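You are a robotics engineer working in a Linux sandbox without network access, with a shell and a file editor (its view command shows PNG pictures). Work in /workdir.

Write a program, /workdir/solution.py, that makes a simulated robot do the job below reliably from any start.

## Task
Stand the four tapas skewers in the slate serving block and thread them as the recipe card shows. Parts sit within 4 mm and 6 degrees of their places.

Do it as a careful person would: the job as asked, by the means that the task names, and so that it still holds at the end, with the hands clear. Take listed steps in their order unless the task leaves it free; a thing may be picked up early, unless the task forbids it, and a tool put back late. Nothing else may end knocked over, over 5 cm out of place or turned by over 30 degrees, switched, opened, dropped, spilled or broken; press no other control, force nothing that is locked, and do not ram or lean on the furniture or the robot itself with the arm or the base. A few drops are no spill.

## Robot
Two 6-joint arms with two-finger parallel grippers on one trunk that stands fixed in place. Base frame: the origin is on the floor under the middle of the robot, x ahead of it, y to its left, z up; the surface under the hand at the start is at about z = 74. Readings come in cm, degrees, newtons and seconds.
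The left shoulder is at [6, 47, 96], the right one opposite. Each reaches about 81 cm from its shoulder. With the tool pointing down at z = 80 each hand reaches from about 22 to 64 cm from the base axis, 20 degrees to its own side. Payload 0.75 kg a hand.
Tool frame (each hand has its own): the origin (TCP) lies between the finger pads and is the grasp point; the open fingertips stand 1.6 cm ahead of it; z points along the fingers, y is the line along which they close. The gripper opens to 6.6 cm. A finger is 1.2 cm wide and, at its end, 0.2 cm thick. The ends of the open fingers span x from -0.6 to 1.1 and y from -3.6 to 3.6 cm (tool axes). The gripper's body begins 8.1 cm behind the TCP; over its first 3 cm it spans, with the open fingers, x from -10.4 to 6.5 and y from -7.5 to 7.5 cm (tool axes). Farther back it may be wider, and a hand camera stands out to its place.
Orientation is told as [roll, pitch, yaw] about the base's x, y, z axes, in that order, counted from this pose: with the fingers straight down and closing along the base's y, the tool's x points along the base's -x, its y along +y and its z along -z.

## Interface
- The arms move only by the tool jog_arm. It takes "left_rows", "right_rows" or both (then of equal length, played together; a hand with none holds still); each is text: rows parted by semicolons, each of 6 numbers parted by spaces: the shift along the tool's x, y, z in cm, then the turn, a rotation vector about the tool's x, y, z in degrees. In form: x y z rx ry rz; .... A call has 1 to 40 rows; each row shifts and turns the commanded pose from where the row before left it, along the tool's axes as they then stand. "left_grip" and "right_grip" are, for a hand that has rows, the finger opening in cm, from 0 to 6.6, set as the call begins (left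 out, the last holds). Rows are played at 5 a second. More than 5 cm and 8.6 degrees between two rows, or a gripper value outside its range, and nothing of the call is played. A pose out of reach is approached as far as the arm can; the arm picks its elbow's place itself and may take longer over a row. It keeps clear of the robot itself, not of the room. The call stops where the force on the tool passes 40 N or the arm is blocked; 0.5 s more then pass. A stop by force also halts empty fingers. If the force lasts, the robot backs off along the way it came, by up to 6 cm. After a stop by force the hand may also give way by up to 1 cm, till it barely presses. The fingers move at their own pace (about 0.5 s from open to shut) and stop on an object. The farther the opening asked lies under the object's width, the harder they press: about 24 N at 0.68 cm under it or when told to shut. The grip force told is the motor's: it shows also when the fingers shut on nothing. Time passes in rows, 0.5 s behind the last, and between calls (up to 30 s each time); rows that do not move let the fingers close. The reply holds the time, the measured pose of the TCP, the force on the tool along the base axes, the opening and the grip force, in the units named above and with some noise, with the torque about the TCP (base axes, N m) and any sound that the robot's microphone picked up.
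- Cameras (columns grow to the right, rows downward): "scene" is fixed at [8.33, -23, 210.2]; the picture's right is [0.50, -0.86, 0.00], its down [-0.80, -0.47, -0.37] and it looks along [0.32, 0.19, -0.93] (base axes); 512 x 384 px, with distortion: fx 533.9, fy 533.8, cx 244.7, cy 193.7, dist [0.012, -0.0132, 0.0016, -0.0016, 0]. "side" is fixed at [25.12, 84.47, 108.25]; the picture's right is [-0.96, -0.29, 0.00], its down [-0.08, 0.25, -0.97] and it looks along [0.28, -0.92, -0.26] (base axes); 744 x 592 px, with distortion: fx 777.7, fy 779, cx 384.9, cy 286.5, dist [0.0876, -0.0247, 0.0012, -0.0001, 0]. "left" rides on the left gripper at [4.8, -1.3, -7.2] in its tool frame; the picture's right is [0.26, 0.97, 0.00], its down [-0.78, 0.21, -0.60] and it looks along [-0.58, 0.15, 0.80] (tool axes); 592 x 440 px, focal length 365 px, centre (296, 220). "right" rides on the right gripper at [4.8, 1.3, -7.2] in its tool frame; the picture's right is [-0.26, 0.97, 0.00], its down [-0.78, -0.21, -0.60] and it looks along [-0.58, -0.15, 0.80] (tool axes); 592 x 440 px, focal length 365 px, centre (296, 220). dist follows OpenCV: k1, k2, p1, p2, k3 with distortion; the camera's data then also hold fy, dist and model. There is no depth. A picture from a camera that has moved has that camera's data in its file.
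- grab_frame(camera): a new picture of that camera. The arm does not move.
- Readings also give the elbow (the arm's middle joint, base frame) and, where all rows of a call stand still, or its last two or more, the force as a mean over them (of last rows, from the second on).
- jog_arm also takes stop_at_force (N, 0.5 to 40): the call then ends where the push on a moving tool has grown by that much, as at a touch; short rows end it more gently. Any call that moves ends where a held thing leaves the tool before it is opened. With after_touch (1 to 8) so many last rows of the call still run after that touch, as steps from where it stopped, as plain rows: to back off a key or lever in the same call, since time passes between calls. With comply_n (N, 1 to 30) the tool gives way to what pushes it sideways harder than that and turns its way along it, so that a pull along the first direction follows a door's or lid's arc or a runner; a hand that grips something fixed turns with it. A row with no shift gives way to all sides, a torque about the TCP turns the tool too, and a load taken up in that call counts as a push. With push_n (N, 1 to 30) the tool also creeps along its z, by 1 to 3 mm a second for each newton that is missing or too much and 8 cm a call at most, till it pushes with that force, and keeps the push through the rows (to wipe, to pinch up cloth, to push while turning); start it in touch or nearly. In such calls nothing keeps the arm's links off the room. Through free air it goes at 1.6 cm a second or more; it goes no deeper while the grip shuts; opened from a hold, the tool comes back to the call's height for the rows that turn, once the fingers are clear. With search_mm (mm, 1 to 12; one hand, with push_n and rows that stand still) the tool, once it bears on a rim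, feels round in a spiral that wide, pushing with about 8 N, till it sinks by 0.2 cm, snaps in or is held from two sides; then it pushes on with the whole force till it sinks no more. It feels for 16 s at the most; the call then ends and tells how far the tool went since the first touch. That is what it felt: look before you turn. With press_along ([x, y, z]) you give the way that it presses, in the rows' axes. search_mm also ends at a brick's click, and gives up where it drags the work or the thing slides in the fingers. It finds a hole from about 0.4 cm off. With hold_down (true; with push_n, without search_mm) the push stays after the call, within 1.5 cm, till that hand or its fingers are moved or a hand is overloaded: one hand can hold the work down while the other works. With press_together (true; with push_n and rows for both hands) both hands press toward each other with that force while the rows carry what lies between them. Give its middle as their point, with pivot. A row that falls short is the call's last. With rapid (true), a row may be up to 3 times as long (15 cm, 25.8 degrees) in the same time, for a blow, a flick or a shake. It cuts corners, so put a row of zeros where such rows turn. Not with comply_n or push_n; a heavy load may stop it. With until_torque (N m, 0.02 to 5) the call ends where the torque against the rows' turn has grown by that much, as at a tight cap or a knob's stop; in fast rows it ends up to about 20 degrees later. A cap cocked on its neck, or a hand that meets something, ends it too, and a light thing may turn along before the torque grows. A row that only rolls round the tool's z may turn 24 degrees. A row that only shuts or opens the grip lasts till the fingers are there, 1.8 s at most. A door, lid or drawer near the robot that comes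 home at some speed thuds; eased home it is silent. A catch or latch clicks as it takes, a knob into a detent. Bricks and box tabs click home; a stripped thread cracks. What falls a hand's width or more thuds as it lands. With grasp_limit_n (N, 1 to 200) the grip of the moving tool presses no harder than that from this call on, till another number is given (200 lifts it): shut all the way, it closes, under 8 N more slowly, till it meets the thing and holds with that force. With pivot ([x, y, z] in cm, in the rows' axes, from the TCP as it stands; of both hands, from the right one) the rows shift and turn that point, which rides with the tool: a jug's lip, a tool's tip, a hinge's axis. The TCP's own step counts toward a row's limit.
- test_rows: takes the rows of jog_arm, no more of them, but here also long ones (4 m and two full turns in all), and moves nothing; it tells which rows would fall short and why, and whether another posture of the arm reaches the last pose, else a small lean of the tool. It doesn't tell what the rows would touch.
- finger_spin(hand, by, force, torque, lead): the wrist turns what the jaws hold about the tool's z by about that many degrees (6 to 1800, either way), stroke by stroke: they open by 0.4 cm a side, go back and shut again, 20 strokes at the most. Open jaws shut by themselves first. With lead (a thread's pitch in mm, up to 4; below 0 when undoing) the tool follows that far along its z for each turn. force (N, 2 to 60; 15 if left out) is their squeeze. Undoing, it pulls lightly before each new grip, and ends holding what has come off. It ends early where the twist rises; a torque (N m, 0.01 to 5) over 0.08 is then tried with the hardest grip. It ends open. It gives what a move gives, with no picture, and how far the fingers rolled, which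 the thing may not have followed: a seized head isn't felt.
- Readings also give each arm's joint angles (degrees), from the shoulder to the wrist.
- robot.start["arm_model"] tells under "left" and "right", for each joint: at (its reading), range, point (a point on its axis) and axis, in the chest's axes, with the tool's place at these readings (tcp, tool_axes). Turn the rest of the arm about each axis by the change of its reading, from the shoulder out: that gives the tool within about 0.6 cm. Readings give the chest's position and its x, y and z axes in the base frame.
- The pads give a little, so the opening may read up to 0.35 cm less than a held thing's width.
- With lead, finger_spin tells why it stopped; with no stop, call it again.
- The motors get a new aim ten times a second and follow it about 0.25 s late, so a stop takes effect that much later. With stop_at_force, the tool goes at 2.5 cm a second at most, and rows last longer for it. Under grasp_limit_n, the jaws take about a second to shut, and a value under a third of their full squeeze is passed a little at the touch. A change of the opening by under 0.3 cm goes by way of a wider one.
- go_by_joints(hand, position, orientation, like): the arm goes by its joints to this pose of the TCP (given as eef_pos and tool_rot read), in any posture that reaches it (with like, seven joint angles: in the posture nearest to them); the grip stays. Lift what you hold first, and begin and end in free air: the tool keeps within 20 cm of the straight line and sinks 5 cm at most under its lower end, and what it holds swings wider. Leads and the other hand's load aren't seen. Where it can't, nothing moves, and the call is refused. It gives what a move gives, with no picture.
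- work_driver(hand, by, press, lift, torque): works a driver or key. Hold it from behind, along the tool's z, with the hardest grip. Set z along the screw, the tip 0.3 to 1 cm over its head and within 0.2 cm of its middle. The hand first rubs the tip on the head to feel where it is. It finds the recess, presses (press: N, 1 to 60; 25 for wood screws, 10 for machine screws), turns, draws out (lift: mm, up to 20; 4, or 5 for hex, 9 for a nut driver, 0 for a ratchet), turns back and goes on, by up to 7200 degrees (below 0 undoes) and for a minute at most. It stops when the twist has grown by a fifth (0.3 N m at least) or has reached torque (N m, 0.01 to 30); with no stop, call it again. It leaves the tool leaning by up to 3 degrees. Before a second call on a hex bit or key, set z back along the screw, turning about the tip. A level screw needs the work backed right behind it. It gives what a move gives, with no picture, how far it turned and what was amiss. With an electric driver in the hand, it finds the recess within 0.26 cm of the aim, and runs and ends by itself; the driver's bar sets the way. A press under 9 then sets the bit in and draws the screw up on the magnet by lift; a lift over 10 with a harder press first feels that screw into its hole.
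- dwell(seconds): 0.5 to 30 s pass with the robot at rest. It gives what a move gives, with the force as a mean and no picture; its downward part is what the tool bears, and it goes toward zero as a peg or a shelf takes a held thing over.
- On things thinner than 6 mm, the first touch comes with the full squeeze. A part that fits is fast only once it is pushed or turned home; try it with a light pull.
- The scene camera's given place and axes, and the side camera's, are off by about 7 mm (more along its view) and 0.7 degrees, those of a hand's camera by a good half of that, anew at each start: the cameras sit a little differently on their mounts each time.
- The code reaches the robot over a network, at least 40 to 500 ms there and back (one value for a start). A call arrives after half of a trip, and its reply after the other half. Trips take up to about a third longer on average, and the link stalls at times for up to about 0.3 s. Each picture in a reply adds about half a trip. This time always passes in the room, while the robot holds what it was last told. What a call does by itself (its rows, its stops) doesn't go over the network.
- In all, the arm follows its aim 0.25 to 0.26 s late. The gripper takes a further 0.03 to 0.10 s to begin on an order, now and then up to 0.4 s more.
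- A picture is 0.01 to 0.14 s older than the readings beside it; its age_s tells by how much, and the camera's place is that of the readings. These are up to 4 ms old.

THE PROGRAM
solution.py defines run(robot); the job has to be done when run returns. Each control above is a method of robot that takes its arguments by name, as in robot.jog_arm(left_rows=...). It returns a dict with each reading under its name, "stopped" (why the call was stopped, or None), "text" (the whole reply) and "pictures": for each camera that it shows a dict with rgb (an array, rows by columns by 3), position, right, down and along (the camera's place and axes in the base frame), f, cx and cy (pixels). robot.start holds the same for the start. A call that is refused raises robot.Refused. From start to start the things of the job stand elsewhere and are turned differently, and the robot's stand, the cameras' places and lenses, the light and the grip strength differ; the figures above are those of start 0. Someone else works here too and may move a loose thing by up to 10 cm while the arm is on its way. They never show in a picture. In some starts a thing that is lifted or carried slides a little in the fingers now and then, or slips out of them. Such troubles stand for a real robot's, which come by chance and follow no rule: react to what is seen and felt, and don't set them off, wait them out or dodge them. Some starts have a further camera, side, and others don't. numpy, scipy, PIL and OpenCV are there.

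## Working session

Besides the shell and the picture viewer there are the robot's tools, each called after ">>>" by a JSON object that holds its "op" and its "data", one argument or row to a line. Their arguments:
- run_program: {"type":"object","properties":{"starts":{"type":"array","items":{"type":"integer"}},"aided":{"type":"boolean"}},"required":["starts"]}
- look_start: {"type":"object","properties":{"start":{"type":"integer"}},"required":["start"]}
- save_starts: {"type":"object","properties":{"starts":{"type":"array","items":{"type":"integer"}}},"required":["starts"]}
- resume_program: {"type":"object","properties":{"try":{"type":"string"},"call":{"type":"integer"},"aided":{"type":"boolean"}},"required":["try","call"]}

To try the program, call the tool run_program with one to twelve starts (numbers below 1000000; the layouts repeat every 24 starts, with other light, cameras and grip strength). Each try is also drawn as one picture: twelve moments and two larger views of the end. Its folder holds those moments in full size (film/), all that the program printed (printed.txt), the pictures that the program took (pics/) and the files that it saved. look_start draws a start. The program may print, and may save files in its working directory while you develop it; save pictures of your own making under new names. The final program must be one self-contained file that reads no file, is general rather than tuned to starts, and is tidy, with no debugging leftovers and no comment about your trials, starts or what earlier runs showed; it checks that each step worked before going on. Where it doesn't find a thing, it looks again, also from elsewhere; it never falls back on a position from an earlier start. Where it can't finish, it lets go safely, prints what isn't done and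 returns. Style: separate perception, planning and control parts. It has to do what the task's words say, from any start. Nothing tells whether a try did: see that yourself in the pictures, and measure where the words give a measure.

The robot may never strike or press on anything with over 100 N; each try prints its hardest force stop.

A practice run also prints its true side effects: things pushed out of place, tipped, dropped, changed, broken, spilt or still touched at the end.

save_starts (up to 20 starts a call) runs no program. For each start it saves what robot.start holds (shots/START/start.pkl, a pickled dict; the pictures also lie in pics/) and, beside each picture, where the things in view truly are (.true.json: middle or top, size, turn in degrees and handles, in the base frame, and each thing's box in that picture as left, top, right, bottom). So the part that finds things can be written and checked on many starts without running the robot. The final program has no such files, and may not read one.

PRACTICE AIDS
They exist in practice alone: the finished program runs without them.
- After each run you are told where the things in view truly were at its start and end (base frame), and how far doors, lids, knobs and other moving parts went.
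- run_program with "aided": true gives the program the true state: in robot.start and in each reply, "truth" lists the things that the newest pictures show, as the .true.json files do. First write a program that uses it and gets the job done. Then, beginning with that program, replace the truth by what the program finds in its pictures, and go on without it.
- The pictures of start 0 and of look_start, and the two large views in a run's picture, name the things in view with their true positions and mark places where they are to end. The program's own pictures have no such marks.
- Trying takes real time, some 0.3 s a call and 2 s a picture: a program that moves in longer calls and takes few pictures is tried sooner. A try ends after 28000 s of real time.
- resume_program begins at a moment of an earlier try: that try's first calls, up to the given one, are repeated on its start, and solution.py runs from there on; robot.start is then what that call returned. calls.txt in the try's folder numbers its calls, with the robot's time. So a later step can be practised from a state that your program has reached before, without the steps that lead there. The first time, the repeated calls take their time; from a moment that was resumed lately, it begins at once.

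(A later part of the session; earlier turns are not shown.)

```bash
cd /workdir; cat src/36_close.py src/38_finding.py src/39_table.py
```

```text
# =============================================================================
# Perception: things in the hand and right before it
# =============================================================================

def is_lying(thing):
    return tilt_of(thing.pose) > np.radians(15)


def own_heading(thing):
    """The heading that tells how a thing is turned; round things that stand have none to tell."""
    if is_lying(thing):
        return heading_of(thing.pose[:3, 2])
    return heading_of(thing.pose[:3, 0]) if thing.name == "manchego" else 0.0


def off_square(angle):
    """An angle less the nearest multiple of a quarter turn."""
    return (angle + np.pi / 4) % (np.pi / 2) - np.pi / 4


def pressed_side(load):
    """The direction, in a load's own frame, along which the pads press it."""
    across = load.pose[1, :3]
    if load.name == "manchego" or abs(across[2]) > 0.8:
        return np.sign(across) * (np.abs(across) == np.abs(across).max())
    return unit(across * [1.0, 1.0, 0.0])


def pressed_width(load):
    return np.ptp(load.shape.parts[0].corners @ pressed_side(load))


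def fit_held(load, view):
    """The find of a load, which is posed in the tool's frame and may have slid or turned between the pads."""
    centre = place(load.pose) * [1.0, 0.0, 1.0]
    squared = turn_between(axes(load.pose) @ pressed_side(load), [0.0, 1.0, 0.0]) @ axes(load.pose)
    swung = about(1, np.radians([8, -8, 18, -18, 32, -32, 50, -50, 70, -70, 90])) @ squared
    spread, best = np.array([*np.radians([3.0, 6.0, 3.0]), 0.25, 0.06, 0.25]), None
    for rotation, search in itertools.product([squared, axes(load.pose), *swung], (0.3, 1.0)):
        guess = Thing(load.name, view.tool @ frame(centre, rotation))
        found = fit(guess, [view], spread, search, slack=0.0, pivot=view.tool @ frame(centre))
        best = found if best is None or found.edges > best.edges + 0.04 else best
        if best.edges > CERTAIN:
            break
    # One picture tells little of distance, so a load that has not moved across the line of sight keeps most of it.
    pose = inverse(view.tool) @ best.pose
    sight, shift = unit(centre - place(inverse(view.tool) @ view.pose)), place(pose) - centre
    if np.linalg.norm(np.cross(sight, shift)) < 0.2:
        pose = shifted(pose, -0.65 * (shift @ sight) * sight)
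    return Find(best.edges, Thing(load.name, pose))


def along_axis(thing, height):
    """The point at a height on a thing's own axis."""
    return place(thing.pose) + height * thing.pose[:3, 2]


def fit_standing(skewer, views, bodies, slack=0.03):
    """The fit of a skewer that stands in a hole, upright or leaning as far as the hole lets it."""
    foot, best = frame(along_axis(skewer, PEG_MIDDLE)), None
    leans = np.radians(np.concatenate([np.zeros((1, 3)), ring(4.5, count=8), ring(8.0, count=12)]))
    for pose in [skewer.pose, *(foot @ frame(rotation=turn(leans)) @ frame(-PEG_MIDDLE * UP))]:
        found = fit(Thing("skewer", pose), views, leeway(2.0, 0.0, 0.2, 0.12), 0.35, bodies, slack, foot, (0.12, 0.1, 0.07))
        best = found if best is None or found.edges > best.edges + 0.02 else best
        if best.edges > CERTAIN:
            break
    return best


def fit_seated(thing, views, bodies):
    """The find of a thing that should sit in a hole or on a skewer, a cube at whichever turn."""
    if thing.name == "skewer":
        best = fit_standing(thing, views, bodies)
    else:
        turns = np.radians(np.arange(0.0, 90.0, 15.0 if thing.name == "manchego" else 90.0))
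        spread = leeway(2.5, 8.0 * (thing.name == "manchego"), 0.35, 0.12)
        best = max((fit(Thing(thing.name, thing.pose @ frame(rotation=about(2, angle))), views, spread, search, bodies)
                    for angle in turns for search in (0.3, 0.8)), key=lambda found: found.edges)
    return Find(best.edges * min(1.0, 0.5 + best.colour / 0.2), Thing(thing.name, best.pose))


# =============================================================================
# Perception: finding things on the table
# =============================================================================

CELL = 0.5
GRID = np.stack(np.meshgrid(np.arange(16.0, 92.0, CELL), np.arange(-76.0, 70.0, CELL), [0.0], indexing="ij"), -1)[:, :, 0]
WORKTOP = (GRID[..., 0] > 17.2) & (GRID[..., 0] < 82.0) & (GRID[..., 1] > -72.0) & (GRID[..., 1] < 60.0)
CERTAIN, SURE, LIKELY, SLAB_EDGES = 0.85, 0.78, 0.55, 0.55


def mosaic(views, heights, measure, bodies=()):
    """Maps of the table at given heights: the mean of some measures over the views that show a cell."""
    points = (GRID + np.multiply.outer(heights, UP)).reshape(-1, 3)
    total, maps = np.zeros(len(points)), 0.0
    for view in views:
        seen = view.shows(points, bodies, 0.3)
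        sight = place(view.pose) - points[seen]
        weight = sight[:, 2] ** 2 / np.sum(sight * sight, 1)
        values = np.array(measure(view, view.project(points[seen])))
        maps = maps + np.zeros((len(values), len(points)))
        total[seen] += weight
        maps[:, seen] += weight * values
    return (maps / (total + 0.1)).reshape((-1,) + GRID.shape[:2]).astype(np.float32)


def colours(*names):
    def measure(view, pixels):
        tone = view.tone(pixels)
        return [likeness(tone, name) for name in names]
    return measure


def dark_spots(view, pixels):
    """A measure that shows pale things on a pale board by their bore or their shade."""
    light, strength = tones(view.rgb)[..., 0], []
    for width in (3.0, 8.0):
        smooth = cv2.GaussianBlur(light, (0, 0), width)
        xx, xy, yy = (cv2.Sobel(smooth, -1, 2 - k, k, scale=0.25) for k in range(3))
        strength.append(width**2 * (0.5 * (xx + yy) - np.hypot(0.5 * (xx - yy), xy)))
    return [np.clip(view.sample(pixels, cv2.dilate(np.max(strength, 0), np.ones((7, 7)))) / 0.1, 0.0, 1.0)]


def peaks(merit, count, apart):
    """The highest spots of a map, or of a stack of maps, some way apart: layer, place and merit of each."""
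    merit, found = merit.reshape((-1,) + GRID.shape[:2]).copy(), []
    for _ in range(count):
        layer, row, column = np.unravel_index(merit.argmax(), merit.shape)
        found.append((layer, GRID[row, column], merit.max()))
        merit[:, np.linalg.norm(GRID - GRID[row, column], axis=-1) < apart] = -1.0
    return found


def slab_guesses(views, name, count, bodies=()):
    """The likeliest poses of a flat-topped thing, or of the card by its foot."""
    half = SHAPES[name].half
    height, middle = half[2], np.zeros(3)
    yaws = np.radians(np.arange(0.0, 180.0, 4.0))
    if name == "card":
        height, middle, half, yaws = 0.0, np.array([2.0, 0.0, 0.0]), np.array([2.0, half[1]]), yaws / 2 - np.pi / 4
    colour, wood = mosaic(views, TABLE + height, colours(name, "wood"), bodies)
    steps = np.arange(-50, 51) * CELL
    offsets = np.stack(np.meshgrid(steps, steps, [0.0], indexing="ij"), -1)[:, :, 0]
    merits = []
    for yaw in yaws:
        local = offsets @ about(2, yaw) - middle
        beyond = (np.abs(local[..., :2]) - half[:2]).max(-1)
        inside, around = beyond < -0.3, (beyond > 0.3) & (beyond < 2.5) & ((name != "card") | (local[..., 0] < 0))
        inside, around = np.float32(inside / inside.sum()), np.float32(around / around.sum())
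        standing_out = cv2.filter2D(colour, -1, inside - around, borderType=cv2.BORDER_CONSTANT)
        on_wood = cv2.filter2D(wood, -1, around, borderType=cv2.BORDER_CONSTANT)
        merits.append(standing_out * np.minimum(1.0, 0.1 + 1.5 * on_wood))
    return [frame(spot + TABLE * UP, about(2, yaws[layer])) for layer, spot, _ in peaks(np.array(merits), count, 10.0)]


def bodies_of(things):
    return [body for thing in things for body in thing.bodies()]


def near(thing, spot, distance):
    """Whether a thing is within a distance of a spot, seen from above."""
    return np.linalg.norm((place(thing.pose) - spot)[:2]) < distance


def best_views(views, thing, bodies, count=4):
    """The views that show most of a thing and from nearest, taken from places apart."""
    points = carry(thing.pose, thing.shape.skin[::len(thing.shape.skin) // 24 + 1])
    merits = np.array([view.shows(points, bodies, -0.2).mean() for view in views])
    merits = (merits > 0.15) * merits**2 * [min(view.scale(points.mean(0)), 25.0) for view in views]
    sights, chosen = unit([place(view.pose) - points.mean(0) for view in views]), []
    while len(chosen) < count and merits.max() > 0.0:
        chosen.append(merits.argmax())
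        merits *= np.minimum(1.0, 0.4 + 1.5 * np.linalg.norm(sights - sights[chosen[-1]], axis=1))
        merits[chosen] = 0.0
    return [views[index] for index in chosen]


def covered(spots, things, names, margin):
    """Whether spots lie within a margin of things of some kinds, seen from above; all behind the card counts."""
    within = np.zeros(spots.shape[:-1], bool)
    for thing in (thing for thing in things if thing.name in names):
        x, y, _ = np.moveaxis((spots - place(thing.pose)) * [1.0, 1.0, 0.0], -1, 0)
        if thing.name in SLABS:
            x, y, _ = np.moveaxis(carry(inverse(thing.pose), spots), -1, 0)
        along = x > -margin if thing.name == "card" else np.abs(x) < thing.shape.half[0] + margin
        within |= along & (np.abs(y) < thing.shape.half[1] + margin)
    return within


def support(spots, slabs):
    """The height of what lies under spots."""
    return TABLE + np.max([SHAPES[name].half[2] * covered(spots, slabs, (name,), 0.0)
                           for name in ("block", "rack", "board")], 0)


def above_ground(points, slabs):
    """How far points are from the table and from what stands on it; negative inside."""
    return np.min([points[..., 2] - TABLE] + [slab.shape.parts[0].distance(carry(inverse(slab.pose), points))
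                                             for slab in slabs], 0)


def postures(name):
    """The ways in which a piece can come to rest: on an end, on its side or leaning."""
    standing = about(2, np.radians(np.arange(0.0, 90.0, 15.0 if name == "manchego" else 90.0)))
    lying = about(2, np.radians(np.arange(0.0, 180.0, 15.0))) @ about(1, np.pi / 2)
    return standing, lying, about(2, np.radians(np.arange(0.0, 360.0, 30.0))) @ about(1, np.pi / 4)


def bore_shown(piece, views, bodies):
    """From -1 to 1: whether the piece's bore is dark in the views that should show it."""
    evidence = 0.0
    for view in views:
        sight = place(inverse(piece.pose) @ view.pose)
        end = np.sign(sight[2]) * piece.shape.half[2]
        points = carry(piece.pose, np.concatenate([ring(0.12, end, 4), ring(0.62, end, 8)]))
        if abs(unit(sight)[2]) > 0.4 and view.shows(points, bodies).all():
            light = view.tone(view.project(points))[:, 0]
            evidence += np.clip((np.median(light[4:]) - light[:4].mean()) / 0.15 - 1.0, -1.0, 1.0)
    return evidence / max(len(views), 1)


Find = namedtuple("Find", "merit thing")


def merit_of(find):
    return find.merit


def judge(name, found, views, bodies, slabs):
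    """How credible a fit is, by its edges, its colour and its bore, and by whether it rests on something."""
    thing = Thing(name, found.pose)
    afloat = above_ground(carry(found.pose, thing.shape.points), slabs).min()
    merit = found.edges + (0.12 * bore_shown(thing, views, bodies) if name in PIECES else 0.0)
    merit *= min(1.0, found.colour / 0.25) * np.exp(-excess(abs(afloat) - 0.35, 0.5))
    thing.pose = shifted(thing.pose, -afloat * UP)
    return Find(0.0 if covered(place(found.pose)[None], slabs, ("card",), 0.5)[0] else merit, thing)


def identify(name, spot, views, things):
    """The best find of a piece that lies near a spot, in whichever posture."""
    slabs = [thing for thing in things if thing.name in SLABS]
    piece = Thing(name, frame(spot + (support(spot[None], slabs)[0] + 1.0 - spot[2]) * UP))
    bodies = bodies_of([thing for thing in things if near(thing, spot, thing.shape.extent + 5.0)])
    views = best_views(views, piece, bodies, 5)
    first = fit(piece, views, leeway(0.0, 30.0, 1.0, 0.5), 1.5, bodies, reaches=(0.4, 0.25))
    best = judge(name, first, views, bodies, slabs)
    for rotations, tilt in zip(postures(name), (2.0, 10.0, 15.0)):
        trials = [fit(Thing(name, frame(place(first.pose), rotation)), views, leeway(tilt, 10.0, 0.5, 0.5), 0.0,
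                      bodies, reaches=(0.4, 0.25, 0.14, 0.08)) for rotation in rotations]
        best = max([best] + [judge(name, trial, views, bodies, slabs) for trial in trials], key=merit_of)
        if best.merit > SURE or max(trial.edges * min(1.0, trial.colour / 0.25) for trial in trials) < 0.25:
            break
    return best


def piece_spots(views, things, name):
    """Spots where a piece of a kind may lie, the likeliest first."""
    slabs = [thing for thing in things if thing.name in SLABS]
    heights, bodies = support(GRID, slabs), bodies_of(slabs)
    colour = mosaic(views, heights + 1.3, colours(name), bodies)[0]
    maps = [cv2.GaussianBlur(colour, (0, 0), 1.2) - cv2.GaussianBlur(colour, (0, 0), 5.0)]
    if name == "onion":
        pale = covered(GRID, slabs, ("card",), 3.0) | covered(GRID, slabs, ("board",), 1.0)
        dark = cv2.GaussianBlur(mosaic(views, heights + 1.8, dark_spots, bodies)[0], (0, 0), 0.7)
        maps = [maps[0] * ~pale, 0.6 * dark * pale]
    ground = WORKTOP & ~covered(GRID, slabs, ("card", "rack"), 0.3) & ~covered(GRID, things, PIECES + ("skewer",), 0.5)
    found = [peak for merit in maps for peak in peaks(merit * ground, 16, 2.0)]
    return [spot for _, spot, merit in sorted(found, key=lambda peak: -peak[2]) if merit > 0.08]


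def distinct(finds, missing, least):
    """The best finds that have a least merit, no two at one place and no more of a kind than are missing."""
    things = []
    for merit, thing in sorted(finds, key=merit_of, reverse=True):
        if (merit > least and sum(other.name == thing.name for other in things) < missing[thing.name]
                and not any(near(other, place(thing.pose), 1.5) for other in things)):
            things.append(thing)
    return things


def find_pieces(views, things, missing):
    """Pieces that are not among the known things; missing tells how many of each kind."""
    finds = []
    for name in sorted((name for name in PIECES if missing[name] > 0), key=lambda name: name == "onion"):
        for spot in piece_spots(views, things + distinct(finds, missing, SURE), name):
            sure = distinct(finds, missing, SURE)
            if sum(piece.name == name for piece in sure) >= missing[name]:
                break
            if not any(near(piece, spot, 1.5) for piece in sure):
                finds.append(identify(name, spot, views, things + sure))
    return distinct([find for find in finds if not any(
        near(thing, place(find.thing.pose), 1.2) for thing in things if thing.name in PIECES)], missing, LIKELY)


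def share_in_sight(thing, views):
    points = carry(thing.pose, thing.shape.skin)
    return np.any([view.shows(points) for view in views], 0).mean()


def fit_slab(slab, views, bodies):
    return fit(slab, best_views(views, slab, bodies, 6), leeway(0.0, 4.0, 1.5, 0.0), 2.0, bodies,
               reaches=(1.0, 0.5, 0.25, 0.1))


def find_skewers(views, things, missing):
    """Skewers that are not among the known things."""
    rack, finds = next(thing for thing in things if thing.name == "rack"), []
    for along in RACK_HOLES if missing["skewer"] else ():
        skewer = Thing("skewer", rack.pose @ frame((along, 0.0, COLLAR_IN_RACK)))
        if not any(thing.name == "skewer" and near(thing, place(skewer.pose), 1.5) for thing in things):
            finds.append(fit_seated(skewer, best_views(views, skewer, bodies_of(things)), bodies_of(things)))
    return distinct(finds, missing, LIKELY)


# =============================================================================
# Perception: keeping track of everything on the table
# =============================================================================

class Table:
    """What is known of the slabs, of the loose things and of the stack in each of the block's holes."""

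    def __init__(self, slabs):
        self.slabs, self.unsure = slabs, set(slabs)
        self.block, self.rack, self.card = (next(slab for slab in slabs if slab.name == name)
                                            for name in ("block", "rack", "card"))
        self.loose, self.held = [], None
        self.stacks = [[] for _ in BLOCK_HOLES]

    def things(self, but=()):
        return [thing for thing in self.slabs + self.loose + sum(self.stacks, []) if thing not in but]

    def around(self, thing):
        """The bodies that may hide a thing."""
        reach = 12.0 + thing.shape.extent * (thing.name in SLABS)
        return bodies_of([other for other in self.things(but=[thing])
                          if near(other, place(thing.pose), other.shape.extent + reach)])

    def missing(self):
        """How many things of each kind are not accounted for."""
        known = self.things(but=self.unsure) + [self.held] * (self.held is not None)
        return (Counter(sum(RECIPE, ())) + Counter(slab.name for slab in self.slabs)
                - Counter(thing.name for thing in known))

    def open_holes(self):
        """The holes that still lack the lowest unfinished layer."""
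        layer = min(len(stack) for stack in self.stacks)
        return [hole for hole, stack in enumerate(self.stacks) if len(stack) == layer < len(RECIPE)]

    def next_on(self, hole):
        """The thing that belongs in a hole next, posed as it will sit there."""
        names = [layer[hole] for layer in RECIPE[:len(self.stacks[hole]) + 1]]
        halves = [COLLAR_TOP] + [SHAPES[name].half[2] for name in names[1:]]
        height = COLLAR_IN_BLOCK + sum(halves[:-1]) + sum(halves[1:])
        return Thing(names[-1], self.block.pose @ frame((BLOCK_HOLES[hole], 0.0, height)))

    def foreseen(self, layers, but=None):
        """The table as it will be with so many layers done and one thing out of the way."""
        later = copy.copy(self)
        done = sum(RECIPE[:layers], ())
        later.loose = [thing for thing in self.loose if thing.name not in done and thing is not but]
        later.stacks = [[thing for thing in stack if thing is not but] for stack in self.stacks]
        for hole, stack in enumerate(later.stacks):
            while len(stack) < layers:
                stack.append(later.next_on(hole))
        return later

    def take(self, thing):
        for group in [self.loose] + self.stacks:
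            if thing in group:
                group.remove(thing)
        self.held = thing

    def put(self, pose, hole):
        self.held.pose, self.held.put_aside = pose, hole is None
        (self.loose if hole is None else self.stacks[hole]).append(self.held)
        self.held = None

    def update(self, views):
        """Checks the known things that the views show, and searches the views for the missing ones."""
        for slab in self.slabs:
            self.locate(slab, views)
        self.loose = [thing for thing in self.loose if self.confirm(thing, views, self.follow) is not False]
        if self.block not in self.unsure:
            self.check_stacks(views)
        self.loose += find_skewers(views, self.things(), self.missing())
        self.loose += find_pieces(views, self.things(), self.missing())

    def locate(self, slab, views):
        """Fits a slab to the views where it was, or else wherever it has got to."""
        if share_in_sight(slab, views) < 0.5 and slab not in self.unsure:
            return
        others = [other for other in self.slabs if other is not slab and other not in self.unsure]
        best = fit_slab(slab, views, bodies_of(others))
        if best.edges < SLAB_EDGES:
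            guesses = [Thing(slab.name, pose) for pose in slab_guesses(views, slab.name, 4, bodies_of(others))]
            fits = [fit_slab(guess, views, bodies_of(others)) for guess in guesses if share_in_sight(guess, views) > 0.6
                    and not any(near(other, place(guess.pose), 5.0) for other in others)]
            best = max([best] + fits, key=lambda found: found.edges)
        if best.edges < SLAB_EDGES:
            self.unsure.add(slab)
            return
        self.unsure.discard(slab)
        pose = best.pose
        if pose[:3, 0] @ slab.pose[:3, 0] < 0.0:
            pose = pose @ frame(rotation=about(2, np.pi))
        for thing in sum(self.stacks, []) if slab is self.block else ():
            thing.pose = pose @ inverse(slab.pose) @ thing.pose
        slab.pose = pose

    def confirm(self, thing, views, check):
        """Whether a check finds a thing at its place; None if the views do not show that place well."""
        bodies = self.around(thing)
        views = [view for view in best_views(views, thing, bodies) if view.scale(place(thing.pose)) > 7.0
                 and len(outline(thing.shape, thing.pose, view, bodies).points) > 15]
        if len(views) < 2:
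            return None
        found = check(thing, views, bodies)
        if found.merit > LIKELY:
            thing.pose = found.thing.pose
        return bool(found.merit > LIKELY)

    def follow(self, thing, views, bodies):
        if thing.name in PIECES:
            return identify(thing.name, place(thing.pose), views, self.things(but=[thing]))
        found = fit(thing, views, leeway(3.0, 5.0, 0.5, 0.2), 0.8, bodies)
        if is_lying(thing):
            return judge(thing.name, found, views, bodies, self.slabs)
        return max(fit_seated(thing, views, bodies), fit_seated(Thing(thing.name, found.pose), views, bodies), key=merit_of)

    def check_stacks(self, views):
        """Takes from each stack what is no longer on top of it, or adds what has fallen into place."""
        for hole, stack in enumerate(self.stacks):
            while stack and self.confirm(stack[-1], views, fit_seated) is False:
                stack.pop()
            while len(stack) < len(RECIPE):
                expected = self.next_on(hole)
                if not self.missing()[expected.name] or not self.confirm(expected, views, fit_seated):
                    break
                stack.append(expected)
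            if len(stack) > 1:
                self.confirm(stack[0], views, fit_seated)
```

```bash
cd /workdir; cat src/40_room.py src/42_looks.py src/45_grasps.py
```

```text
# =============================================================================
# Planning: reach, clearance and routes
# =============================================================================

LOWEST_JOINTS = np.radians([-130.0, -55.0, -70.0, -130.0, 10.0, -168.0])
HIGHEST_JOINTS = np.radians([130.0, 69.6, 78.0, 130.0, 122.0, 168.0])
MOBILITY = np.array([1.0, 0.002, 1.0, 0.05, 1.0, 0.0])
LONGEST_SPAN = 60.0
AMPLE = 2.5
PALM_POINTS = np.concatenate([body.corners for body in PALM])


def strain(calibration, tools):
    """A cost for each tool pose that grows toward the limits of the arm, and is infinite beyond them."""
    joints, span = calibration.joints_for(tools), calibration.span(tools)
    _, shoulder, _, forearm, pitch, roll = np.moveaxis(np.degrees(joints), -1, 0)
    cost = (excess(span - 56.0, 3.0) + excess(shoulder - 63.0, 4.0) + excess(32.0 - pitch, 12.0)
            + excess(pitch - 108.0, 10.0) + (forearm / 70.0) ** 2 + (roll / 170.0) ** 2)
    within = np.all((joints > LOWEST_JOINTS) & (joints < HIGHEST_JOINTS), -1) & (span < LONGEST_SPAN)
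    return np.where(within, cost, np.inf)


def hand_distance(points, openings):
    """The distance of points, given in the tool's frame, from the hand."""
    folded = points.copy()
    folded[:, 1] = np.abs(folded[:, 1]) - openings / 2
    return np.min([body.distance(folded) for body in FINGER_BODIES] + [body.distance(points) - 0.1 for body in PALM], 0)


class Room:
    """What a hand has to keep clear of: some things, and all that is below a floor."""

    def __init__(self, things, floor=TABLE):
        self.floor = floor
        self.skin = np.concatenate([carry(thing.pose, thing.shape.skin) for thing in things])
        self.tree = KDTree(self.skin)
        self.slabs = [(thing.shape.parts[0], inverse(thing.pose)) for thing in things if thing.name in SLABS]
        self.slabs.append((PEDESTAL, np.eye(4)))

    def above_slabs(self, points):
        return np.min([points[..., 2] - self.floor] + [body.distance(carry(back, points.reshape(-1, 3))).reshape(
            points.shape[:-1]) for body, back in self.slabs], 0)

    def clearance(self, hand, tools, opening, load=None):
        """The gap, up to an ample one, that each tool pose leaves; the load is a thing posed in the tool's frame."""
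        openings = np.broadcast_to(opening, len(tools))
        finger = FINGER + np.multiply.outer(openings / 2, [0.0, 1.0, 0.0])[:, None]
        fingers = np.concatenate([finger, finger * [1.0, -1.0, 1.0]], 1)
        tips = np.where(fingers[..., 2] > 0.0, 4.0, 1.0)
        gaps = np.minimum((self.above_slabs(carry(tools, fingers)) * tips).min(1),
                          self.above_slabs(carry(tools, PALM_POINTS)).min(1) - 0.1)
        for first in range(0, len(tools), 100):
            batch = slice(first, first + 100)
            gaps[batch] = np.minimum(gaps[batch], self.skin_gaps(hand, tools[batch], openings[batch]))
        if load is not None:
            beads = carry(tools @ load.pose, load.shape.beads[:, :3])
            near = self.tree.query(beads, distance_upper_bound=6.0)[0]
            gaps = np.minimum(gaps, (np.minimum(near, self.above_slabs(beads)) - load.shape.beads[:, 3]).min(1))
        return np.minimum(gaps, AMPLE)

    def skin_gaps(self, hand, tools, openings):
        gaps = np.full(len(tools), AMPLE)
        wrists = place(tools) - HAND_LENGTH * tools[:, :3, 2]
        middles = 0.5 * (wrists + place(tools))
        skin = self.skin[np.all((self.skin > middles.min(0) - 16.0) & (self.skin < middles.max(0) + 16.0), 1)]
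        which, point = np.nonzero(np.sum(skin * skin, 1) - 2 * middles @ skin.T < 16.0**2 - np.sum(middles**2, 1)[:, None])
        local = np.einsum("ni,nij->nj", skin[point] - place(tools)[which], axes(tools)[which])
        near = (local[:, 2] < 1.7 + AMPLE) & ((local[:, 2] < -6.8 + AMPLE) | (np.abs(local[:, 0]) < 2.7 + AMPLE))
        np.minimum.at(gaps, which[near], hand_distance(local[near], openings[which[near]]))
        tall = self.skin[self.skin[:, 2] > TABLE + 8.0][::3]
        if len(tall):
            forearms = linkage(hand, backward(hand, tools))[0] - wrists
            offsets = tall - wrists[:, None]
            along = np.clip(np.einsum("mni,mi->mn", offsets, forearms) / FOREARM**2, 0.0, 1.0)
            gaps = np.minimum(gaps, np.linalg.norm(offsets - along[..., None] * forearms[:, None], axis=2).min(1) - 4.5)
        return gaps


def raised(hand, tool, height):
    """A tool pose lifted to a height, and drawn toward the shoulder as far as that takes."""
    tool = shifted(tool, max(0.0, height - place(tool)[2]) * UP)
    wrist = wrist_offset(hand, tool)
    beyond = np.linalg.norm(wrist[:2]) - np.sqrt((LONGEST_SPAN - 1.5) ** 2 - wrist[2] ** 2)
    return shifted(tool, -max(0.0, beyond) * unit(wrist * [1.0, 1.0, 0.0]))


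def straight(calibration, start, end, step):
    """Joint readings along the straight way between two tool poses, about a step apart."""
    distance, angle = gap(start, end)
    count = int(np.ceil(max(distance, 30.0 * angle, 1e-3) / step))
    return calibration.joints_for(between(start, end, np.arange(1, count + 1) / count))


def swing(calibration, start, end, step):
    """Joint readings that change evenly between two tool poses."""
    first, last = calibration.joints_for(start), calibration.joints_for(end)
    count = int(np.ceil(max(gap(start, end)[0], 30.0 * np.abs(last - first).max(), 1e-3) / step))
    return np.linspace(first, last, count + 1)[1:]


def creeping(calibration, joints, point, target):
    """Joint readings near others that have a point of the tool at a target; the shoulder, which sticks most, stays."""
    for _ in range(2):
        probes = carry(calibration.tool(joints + 1e-4 * np.eye(7, 6, -1)), point[None])[:, 0]
        slopes = (probes[1:] - probes[0]) / 1e-4
        weighted = MOBILITY[:, None] * slopes
        joints = joints + weighted @ np.linalg.solve(slopes.T @ weighted, target - probes[0])
    return joints


def route(calibration, room, start, goal, opening, load=None):
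    """Joint readings on a way to a goal that passes over whatever lies between; None if there is none."""
    hand, best = calibration.hand, (np.inf, None)
    for height in (0.0, 83.0, 88.0, 93.0, 97.0, 102.0, 108.0):
        over = [raised(hand, tool, height) if place(tool)[2] < height else tool for tool in (start, goal)]
        joints = np.concatenate([straight(calibration, start, over[0], 1.0), swing(calibration, *over, 1.0),
                                 straight(calibration, over[1], goal, 1.0)])
        tools = calibration.tool(joints)
        gaps = room.clearance(hand, tools, opening, load)
        gone = np.linalg.norm(place(tools)[:, None] - [place(start), place(goal)], axis=2)
        lack = np.max(np.minimum(AMPLE - 0.3, np.min(0.8 * gaps[[0, -1]] + 0.1 * gone, 1)) - gaps)
        if np.all((joints > LOWEST_JOINTS - 0.05) & (joints < HIGHEST_JOINTS + 0.05)) and lack < best[0]:
            best = (lack, joints if gaps.min() >= min(0.0, gaps[0] - 0.1) else None)
        if best[0] <= 0.0:
            break
    return best[1]


# =============================================================================
# Planning: where to look from
# =============================================================================

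def lookouts(calibration, room, random):
    """Random tool poses high over the table from which the hand's camera looks down."""
    side = np.sign(SHOULDER[calibration.hand][1])
    joints = np.radians(random.uniform([-35, -25, -55, -45, 45, -160], [70, 55, 45, 45, 115, 160], (9000, 6)))
    tools = calibration.tool(joints * [-side, 1, 1, 1, 1, 1])
    x, y, z = place(tools).T
    tools = tools[(x > 24.0) & (x < 72.0) & (side * y > -14.0) & (side * y < 62.0) & (z > 93.0) & (z < 108.0)
                  & ((tools @ calibration.mount())[:, 2, 2] < -0.62) & (tools[:, 2, 2] < -0.6)]
    tools = tools[np.isfinite(strain(calibration, tools))]
    return tools[room.clearance(calibration.hand, shifted(tools, -2.0 * UP), WIDEST) >= AMPLE]


def prospects(calibration, tools, points, opening=WIDEST, load=None):
    """For each tool pose and point, how well the camera would see it: 0 if not at all, else its pixels to the cm."""
    lens, mount = calibration.lens, calibration.mount()
    local = carry(inverse(tools @ mount), points)
    seen = lens.within(lens.pixels(local), 15.0)
    for body, pose in finger_bodies(np.eye(4), opening) + (load.bodies() if load else []):
        camera = inverse(pose) @ mount
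        seen[seen] = ~body.cuts(place(camera), carry(camera, local[seen]), 0.2)
    return seen * lens.focal[0] / np.linalg.norm(local, axis=-1)


def in_order(calibration, tools, start):
    """Tool poses ordered so that each is near the one before."""
    joints, left, ordered = [calibration.joints_for(tool) for tool in tools], list(range(len(tools))), []
    while left:
        ordered.append(min(left, key=lambda index: np.abs((joints[index] - start) * [2, 2, 2, 1, 1, 1]).max()))
        start = joints[ordered[-1]]
        left.remove(ordered[-1])
    return [tools[index] for index in ordered]


def calibration_poses(calibration, room, block, random, count=8):
    """Tool poses that show the block from postures as unlike each other as can be."""
    tools = lookouts(calibration, room, random)
    seen = prospects(calibration, tools, carry(block.pose, block.shape.skin[::6]))
    merit = np.mean(np.minimum(seen, 11.0), 1)
    tools = tools[merit >= min(0.8 * merit.max(), np.sort(merit)[-5 * count])]
    joints = calibration.joints_for(tools) * [2.0, 2.0, 1.5, 1.5, 1.5, 0.8]
    chosen = [int(np.argmin(np.linalg.norm(joints - joints.mean(0), axis=1)))]
    while len(chosen) < count:
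        chosen.append(int(np.linalg.norm(joints[:, None] - joints[chosen], axis=2).min(1).argmax()))
    return list(tools[chosen])


def worth(calibration, tools, points):
    """From 0 to 1 for each tool pose and point: whether the camera would see it steeply and from near."""
    steep = unit(place(tools @ calibration.mount())[:, None] - points)[..., 2]
    return np.clip(prospects(calibration, tools, points) / 4.0 - 1.5, 0.0, 1.0) * np.clip(4.0 * steep - 2.0, 0.0, 1.0)


def covering_poses(calibrations, room, points, wanted, random):
    """For each hand, tool poses that between them show each point as often as is wanted."""
    options = {hand: lookouts(calibrations[hand], room, random) for hand in HANDS}
    worths = np.concatenate([worth(calibrations[hand], options[hand], points) for hand in HANDS])
    eyes = np.concatenate([place(options[hand] @ calibrations[hand].mount()) for hand in HANDS])
    options, chosen = [(hand, tool) for hand in HANDS for tool in options[hand]], {hand: [] for hand in HANDS}
    while True:
        gains = np.minimum(worths, wanted).sum(1)
        best = gains.argmax()
        if gains[best] < max(0.3, 0.025 * len(points)):
            return chosen
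        chosen[options[best][0]].append(options[best][1])
        wanted = np.maximum(wanted - worths[best], 0.0)
        worths[np.linalg.norm(eyes - eyes[best], axis=1) < 8.0] = 0.0


def vantage(calibration, room, tool, points, opening, load, apart_from, random):
    """A free tool pose near another that shows some points well, and from other sides than some eyes do."""
    offsets = random.uniform([-6.0, -6.0, 0.0], [6.0, 6.0, 7.0], (500, 3)) - 3.0 * tool[:3, 2] * [1.0, 1.0, 0.0]
    turns = random.normal(0.0, 0.16, (500, 3))
    tools = frame(place(tool) + offsets, turn(turns) @ axes(tool))
    merit = (np.minimum(prospects(calibration, tools, points, opening, load), 22.0).mean(1) / 4.0
             - 0.3 * strain(calibration, tools) - 0.08 * np.linalg.norm(offsets, axis=1) - np.linalg.norm(turns, axis=1))
    sights = unit(place(tools @ calibration.mount()) - points.mean(0))
    if len(apart_from):
        parallax = np.linalg.norm(sights[:, None] - unit(np.array(apart_from) - points.mean(0)), axis=2).min(1)
        merit += 6.0 * np.minimum(parallax, 0.45)
    best = np.argsort(-merit)[:min(80, np.isfinite(merit).sum())]
    if len(best):
        best = best[room.clearance(calibration.hand, tools[best], opening, load) > 1.6]
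    return tools[best[0]] if len(best) else None


def spots_around(spot, radius):
    spots = GRID[::5, ::5][WORKTOP[::5, ::5]] + (TABLE + 1.0) * UP
    return spots[np.linalg.norm((spots - spot)[:, :2], axis=1) < radius]


# =============================================================================
# Planning: grasps, and moves of one thing from where it is to where it belongs
# =============================================================================

BACK_OFF, RELEASE = 7.0, 0.9
PAD_MIDDLE, FINGERTIP = 0.3, 1.66
TIGHTEST = 0.05
ANY_TURN, QUARTER_TURNS = np.radians(np.arange(0.0, 360.0, 10.0)), np.radians(np.arange(0.0, 360.0, 90.0))

# A place for a thing: its pose there, the turns about its own axis that will do, how far above the pose
# the straight way in begins and the thing may be let go, what is around, and the block's hole if it is one.
Berth = namedtuple("Berth", "pose turns entry highest_release room hole")
# How to pick: how much wider than the thing the fingers open, how far past its middle they reach,
# the step between the poses that are tried and how far the hand banks, both in degrees.
Style = namedtuple("Style", "cost spare depth step banks")
PICK_STYLES = (Style(0.0, 1.6, 0.8, 5.0, (0.0,)),
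               Style(2.0, 0.8, 0.4, 2.5, (-8.0, 0.0, 8.0)),
               Style(5.0, 0.6, 0.15, 1.25, (-15.0, -8.0, 0.0, 8.0, 15.0)))
Pick = namedtuple("Pick", "cost tool grip opening")
Placing = namedtuple("Placing", "cost pose drop")
Move = namedtuple("Move", "cost thing hand pick berth way")


def backed(tools, distance):
    return tools @ frame(np.multiply.outer(distance, -UP))


def crowding(gaps):
    return np.where(gaps > TIGHTEST, 2.0 * excess(1.3 - gaps, 1.0), np.inf)


def hold_tools(thing, headings, leans, banks, deepest):
    """Tool poses that have a thing between the fingertips, which stay above its underside."""
    half = thing.shape.parts[0].corners.max(0)
    beneath = min(half[0], half[2]) - 0.25 - 0.5 * np.abs(np.sin(leans)) - (half[0] + 0.4) * np.abs(np.sin(banks))
    ahead = np.minimum(np.maximum(beneath / np.cos(leans), 0.35), deepest)
    grasp = np.stack([np.full(len(leans), PAD_MIDDLE), np.zeros(len(leans)), FINGERTIP - ahead], -1)
    tools = frame(place(thing.pose), leaning(headings, leans, banks)) @ frame(-grasp)
    return shifted(tools, np.multiply.outer(np.maximum(ahead * np.cos(leans) - beneath, 0.0), UP))


def picks_in_style(calibration, room, thing, style):
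    """The best way to pick a thing up for each way that it can sit in the hand."""
    lying = is_lying(thing)
    square, askew = np.radians(np.arange(0.0, 360.0, 2 * style.step)), [0.0]
    if thing.name == "manchego" or lying:
        square = own_heading(thing) + QUARTER_TURNS
        askew = np.radians(np.arange(-30.0, 30.1, 1.5 * style.step))
    square, askew, leans, banks = (grid.ravel() for grid in np.meshgrid(
        square, askew, np.radians(np.arange(-55.0, 55.1, style.step)), np.radians(style.banks)))
    tools = hold_tools(thing, square + askew, leans, banks, style.depth)
    grips = inverse(hold_tools(thing, square, leans, 0.0 * banks, style.depth)) @ thing.pose
    half = thing.shape.parts[0].corners.max(0)
    openings = style.spare + 2 * (half.max() if lying else half[0]) + 2.0 * np.abs(np.sin(askew))
    if thing.name == "manchego":
        openings += 2.0 * np.abs(np.sin(banks))
    cost = (style.cost + strain(calibration, tools) + (leans / 0.7) ** 2 + (askew / 0.2) ** 2 + (banks / 0.2) ** 2
            + 0.2 * strain(calibration, backed(tools, BACK_OFF)) + 0.2 * strain(calibration, shifted(tools, 2.0 * UP)))
    for failed in thing.failed_picks:
        cost += 3.0 * (np.sum(axes(tools) * axes(failed), (1, 2)) > 1.0 + 2.0 * np.cos(np.radians(25)))
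    if thing.name == "skewer":
        cost[np.abs(grips[:, 1, 2]) > 0.3] = np.inf
    worst = np.zeros(len(cost))
    for distance in (0.0, 1.0, 2.5, 4.5, BACK_OFF):
        left = np.isfinite(cost + worst)
        if left.any():
            worst[left] = np.maximum(worst[left], crowding(room.clearance(
                calibration.hand, backed(tools[left], distance), openings[left])))
    cost, best = cost + worst, {}
    for index in np.argsort(cost)[:np.isfinite(cost).sum()]:
        best.setdefault(tuple(np.round(grips[index, :3, 2] * 15.0) + 0.0), index)
    return [Pick(cost[index], tools[index], grips[index], openings[index]) for index in best.values()]


def picks(calibration, room, thing):
    """Ways to pick a thing up; the more cramped styles are tried where the others give no good way."""
    found = []
    for style in PICK_STYLES:
        if not any(pick.cost < style.cost + 3.0 for pick in found):
            found += picks_in_style(calibration, room, thing, style)
    return found


def following(tool, before, after):
    """A tool pose, planned for a thing as it seemed to lie before, for where it has been seen since."""
    swing = about(2, off_square(own_heading(after) - own_heading(before)))
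    return frame(place(after.pose), swing) @ frame(-place(before.pose)) @ tool


def placings(calibration, name, grips, berth):
    """The best way to bring a thing into a berth, or None, for each way that it sits in the hand."""
    hand, poses = calibration.hand, berth.pose @ frame(rotation=about(2, berth.turns))
    if name != "skewer":
        poses = np.concatenate([poses, poses @ frame(rotation=about(0, np.pi))])
    owner, poses = np.repeat(np.arange(len(grips)), len(poses)), np.tile(poses, (len(grips), 1, 1))
    tools = poses @ inverse(np.array(grips))[owner]
    sensible = (tools[:, 2, 2] < -np.cos(np.radians(68))) & (np.abs(tools[:, 2, 1]) < 0.35)
    owner, poses, tools = owner[sensible], poses[sensible], tools[sensible]
    opening = RELEASE + 2 * SHAPES[name].parts[0].corners[:, 0].max()
    worst, cost, drops = np.zeros(len(tools)), np.full(len(tools), np.inf), np.zeros(len(tools))
    for height in np.linspace(berth.entry, 0.0, int(berth.entry / 1.1) + 2):
        here = np.where(np.isfinite(worst), strain(calibration, shifted(tools, height * UP)), np.inf)
        left = np.isfinite(here)
        if left.any():
            here[left] += crowding(berth.room.clearance(hand, shifted(tools[left], height * UP), opening))
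        worst = np.maximum(worst, here)
        if height <= berth.highest_release:
            better = worst + 1.2 * height + 1.5 * (height > 0.0) < cost
            cost[better], drops[better] = (worst + 1.2 * height + 1.5 * (height > 0.0))[better], height
    cost += (np.arccos(np.minimum(-tools[:, 2, 2], 1.0)) / 0.7) ** 2
    best = [None] * len(grips)
    for index in np.argsort(cost)[:np.isfinite(cost).sum()]:
        best[owner[index]] = best[owner[index]] or Placing(cost[index], poses[index], drops[index])
    return best


def cost_of(option):
    return option.cost


def cheapest(options):
    return min((option for option in options if option is not None), key=cost_of, default=None)


def pick_options(calibrations, things, thing):
    """By hand, the ways to pick up one of some things."""
    room = Room(things)
    return {hand: picks(calibrations[hand], room, thing) for hand in HANDS if within_reach(hand, thing.pose)}


def within_reach(hand, pose):
    return np.linalg.norm((place(pose) - SHOULDER[hand])[:2]) < LONGEST_SPAN + HAND_LENGTH


def direct_move(calibrations, thing, options, berth):
    """The best move of a thing straight into a berth, by one of its picks; None if there is none."""
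    moves = []
    for hand, choices in options.items():
        if choices and within_reach(hand, berth.pose):
            ways = placings(calibrations[hand], thing.name, [pick.grip for pick in choices], berth)
            moves += [Move(pick.cost + way.cost, thing, hand, pick, berth, way)
                      for pick, way in zip(choices, ways) if way]
    return cheapest(moves)
```

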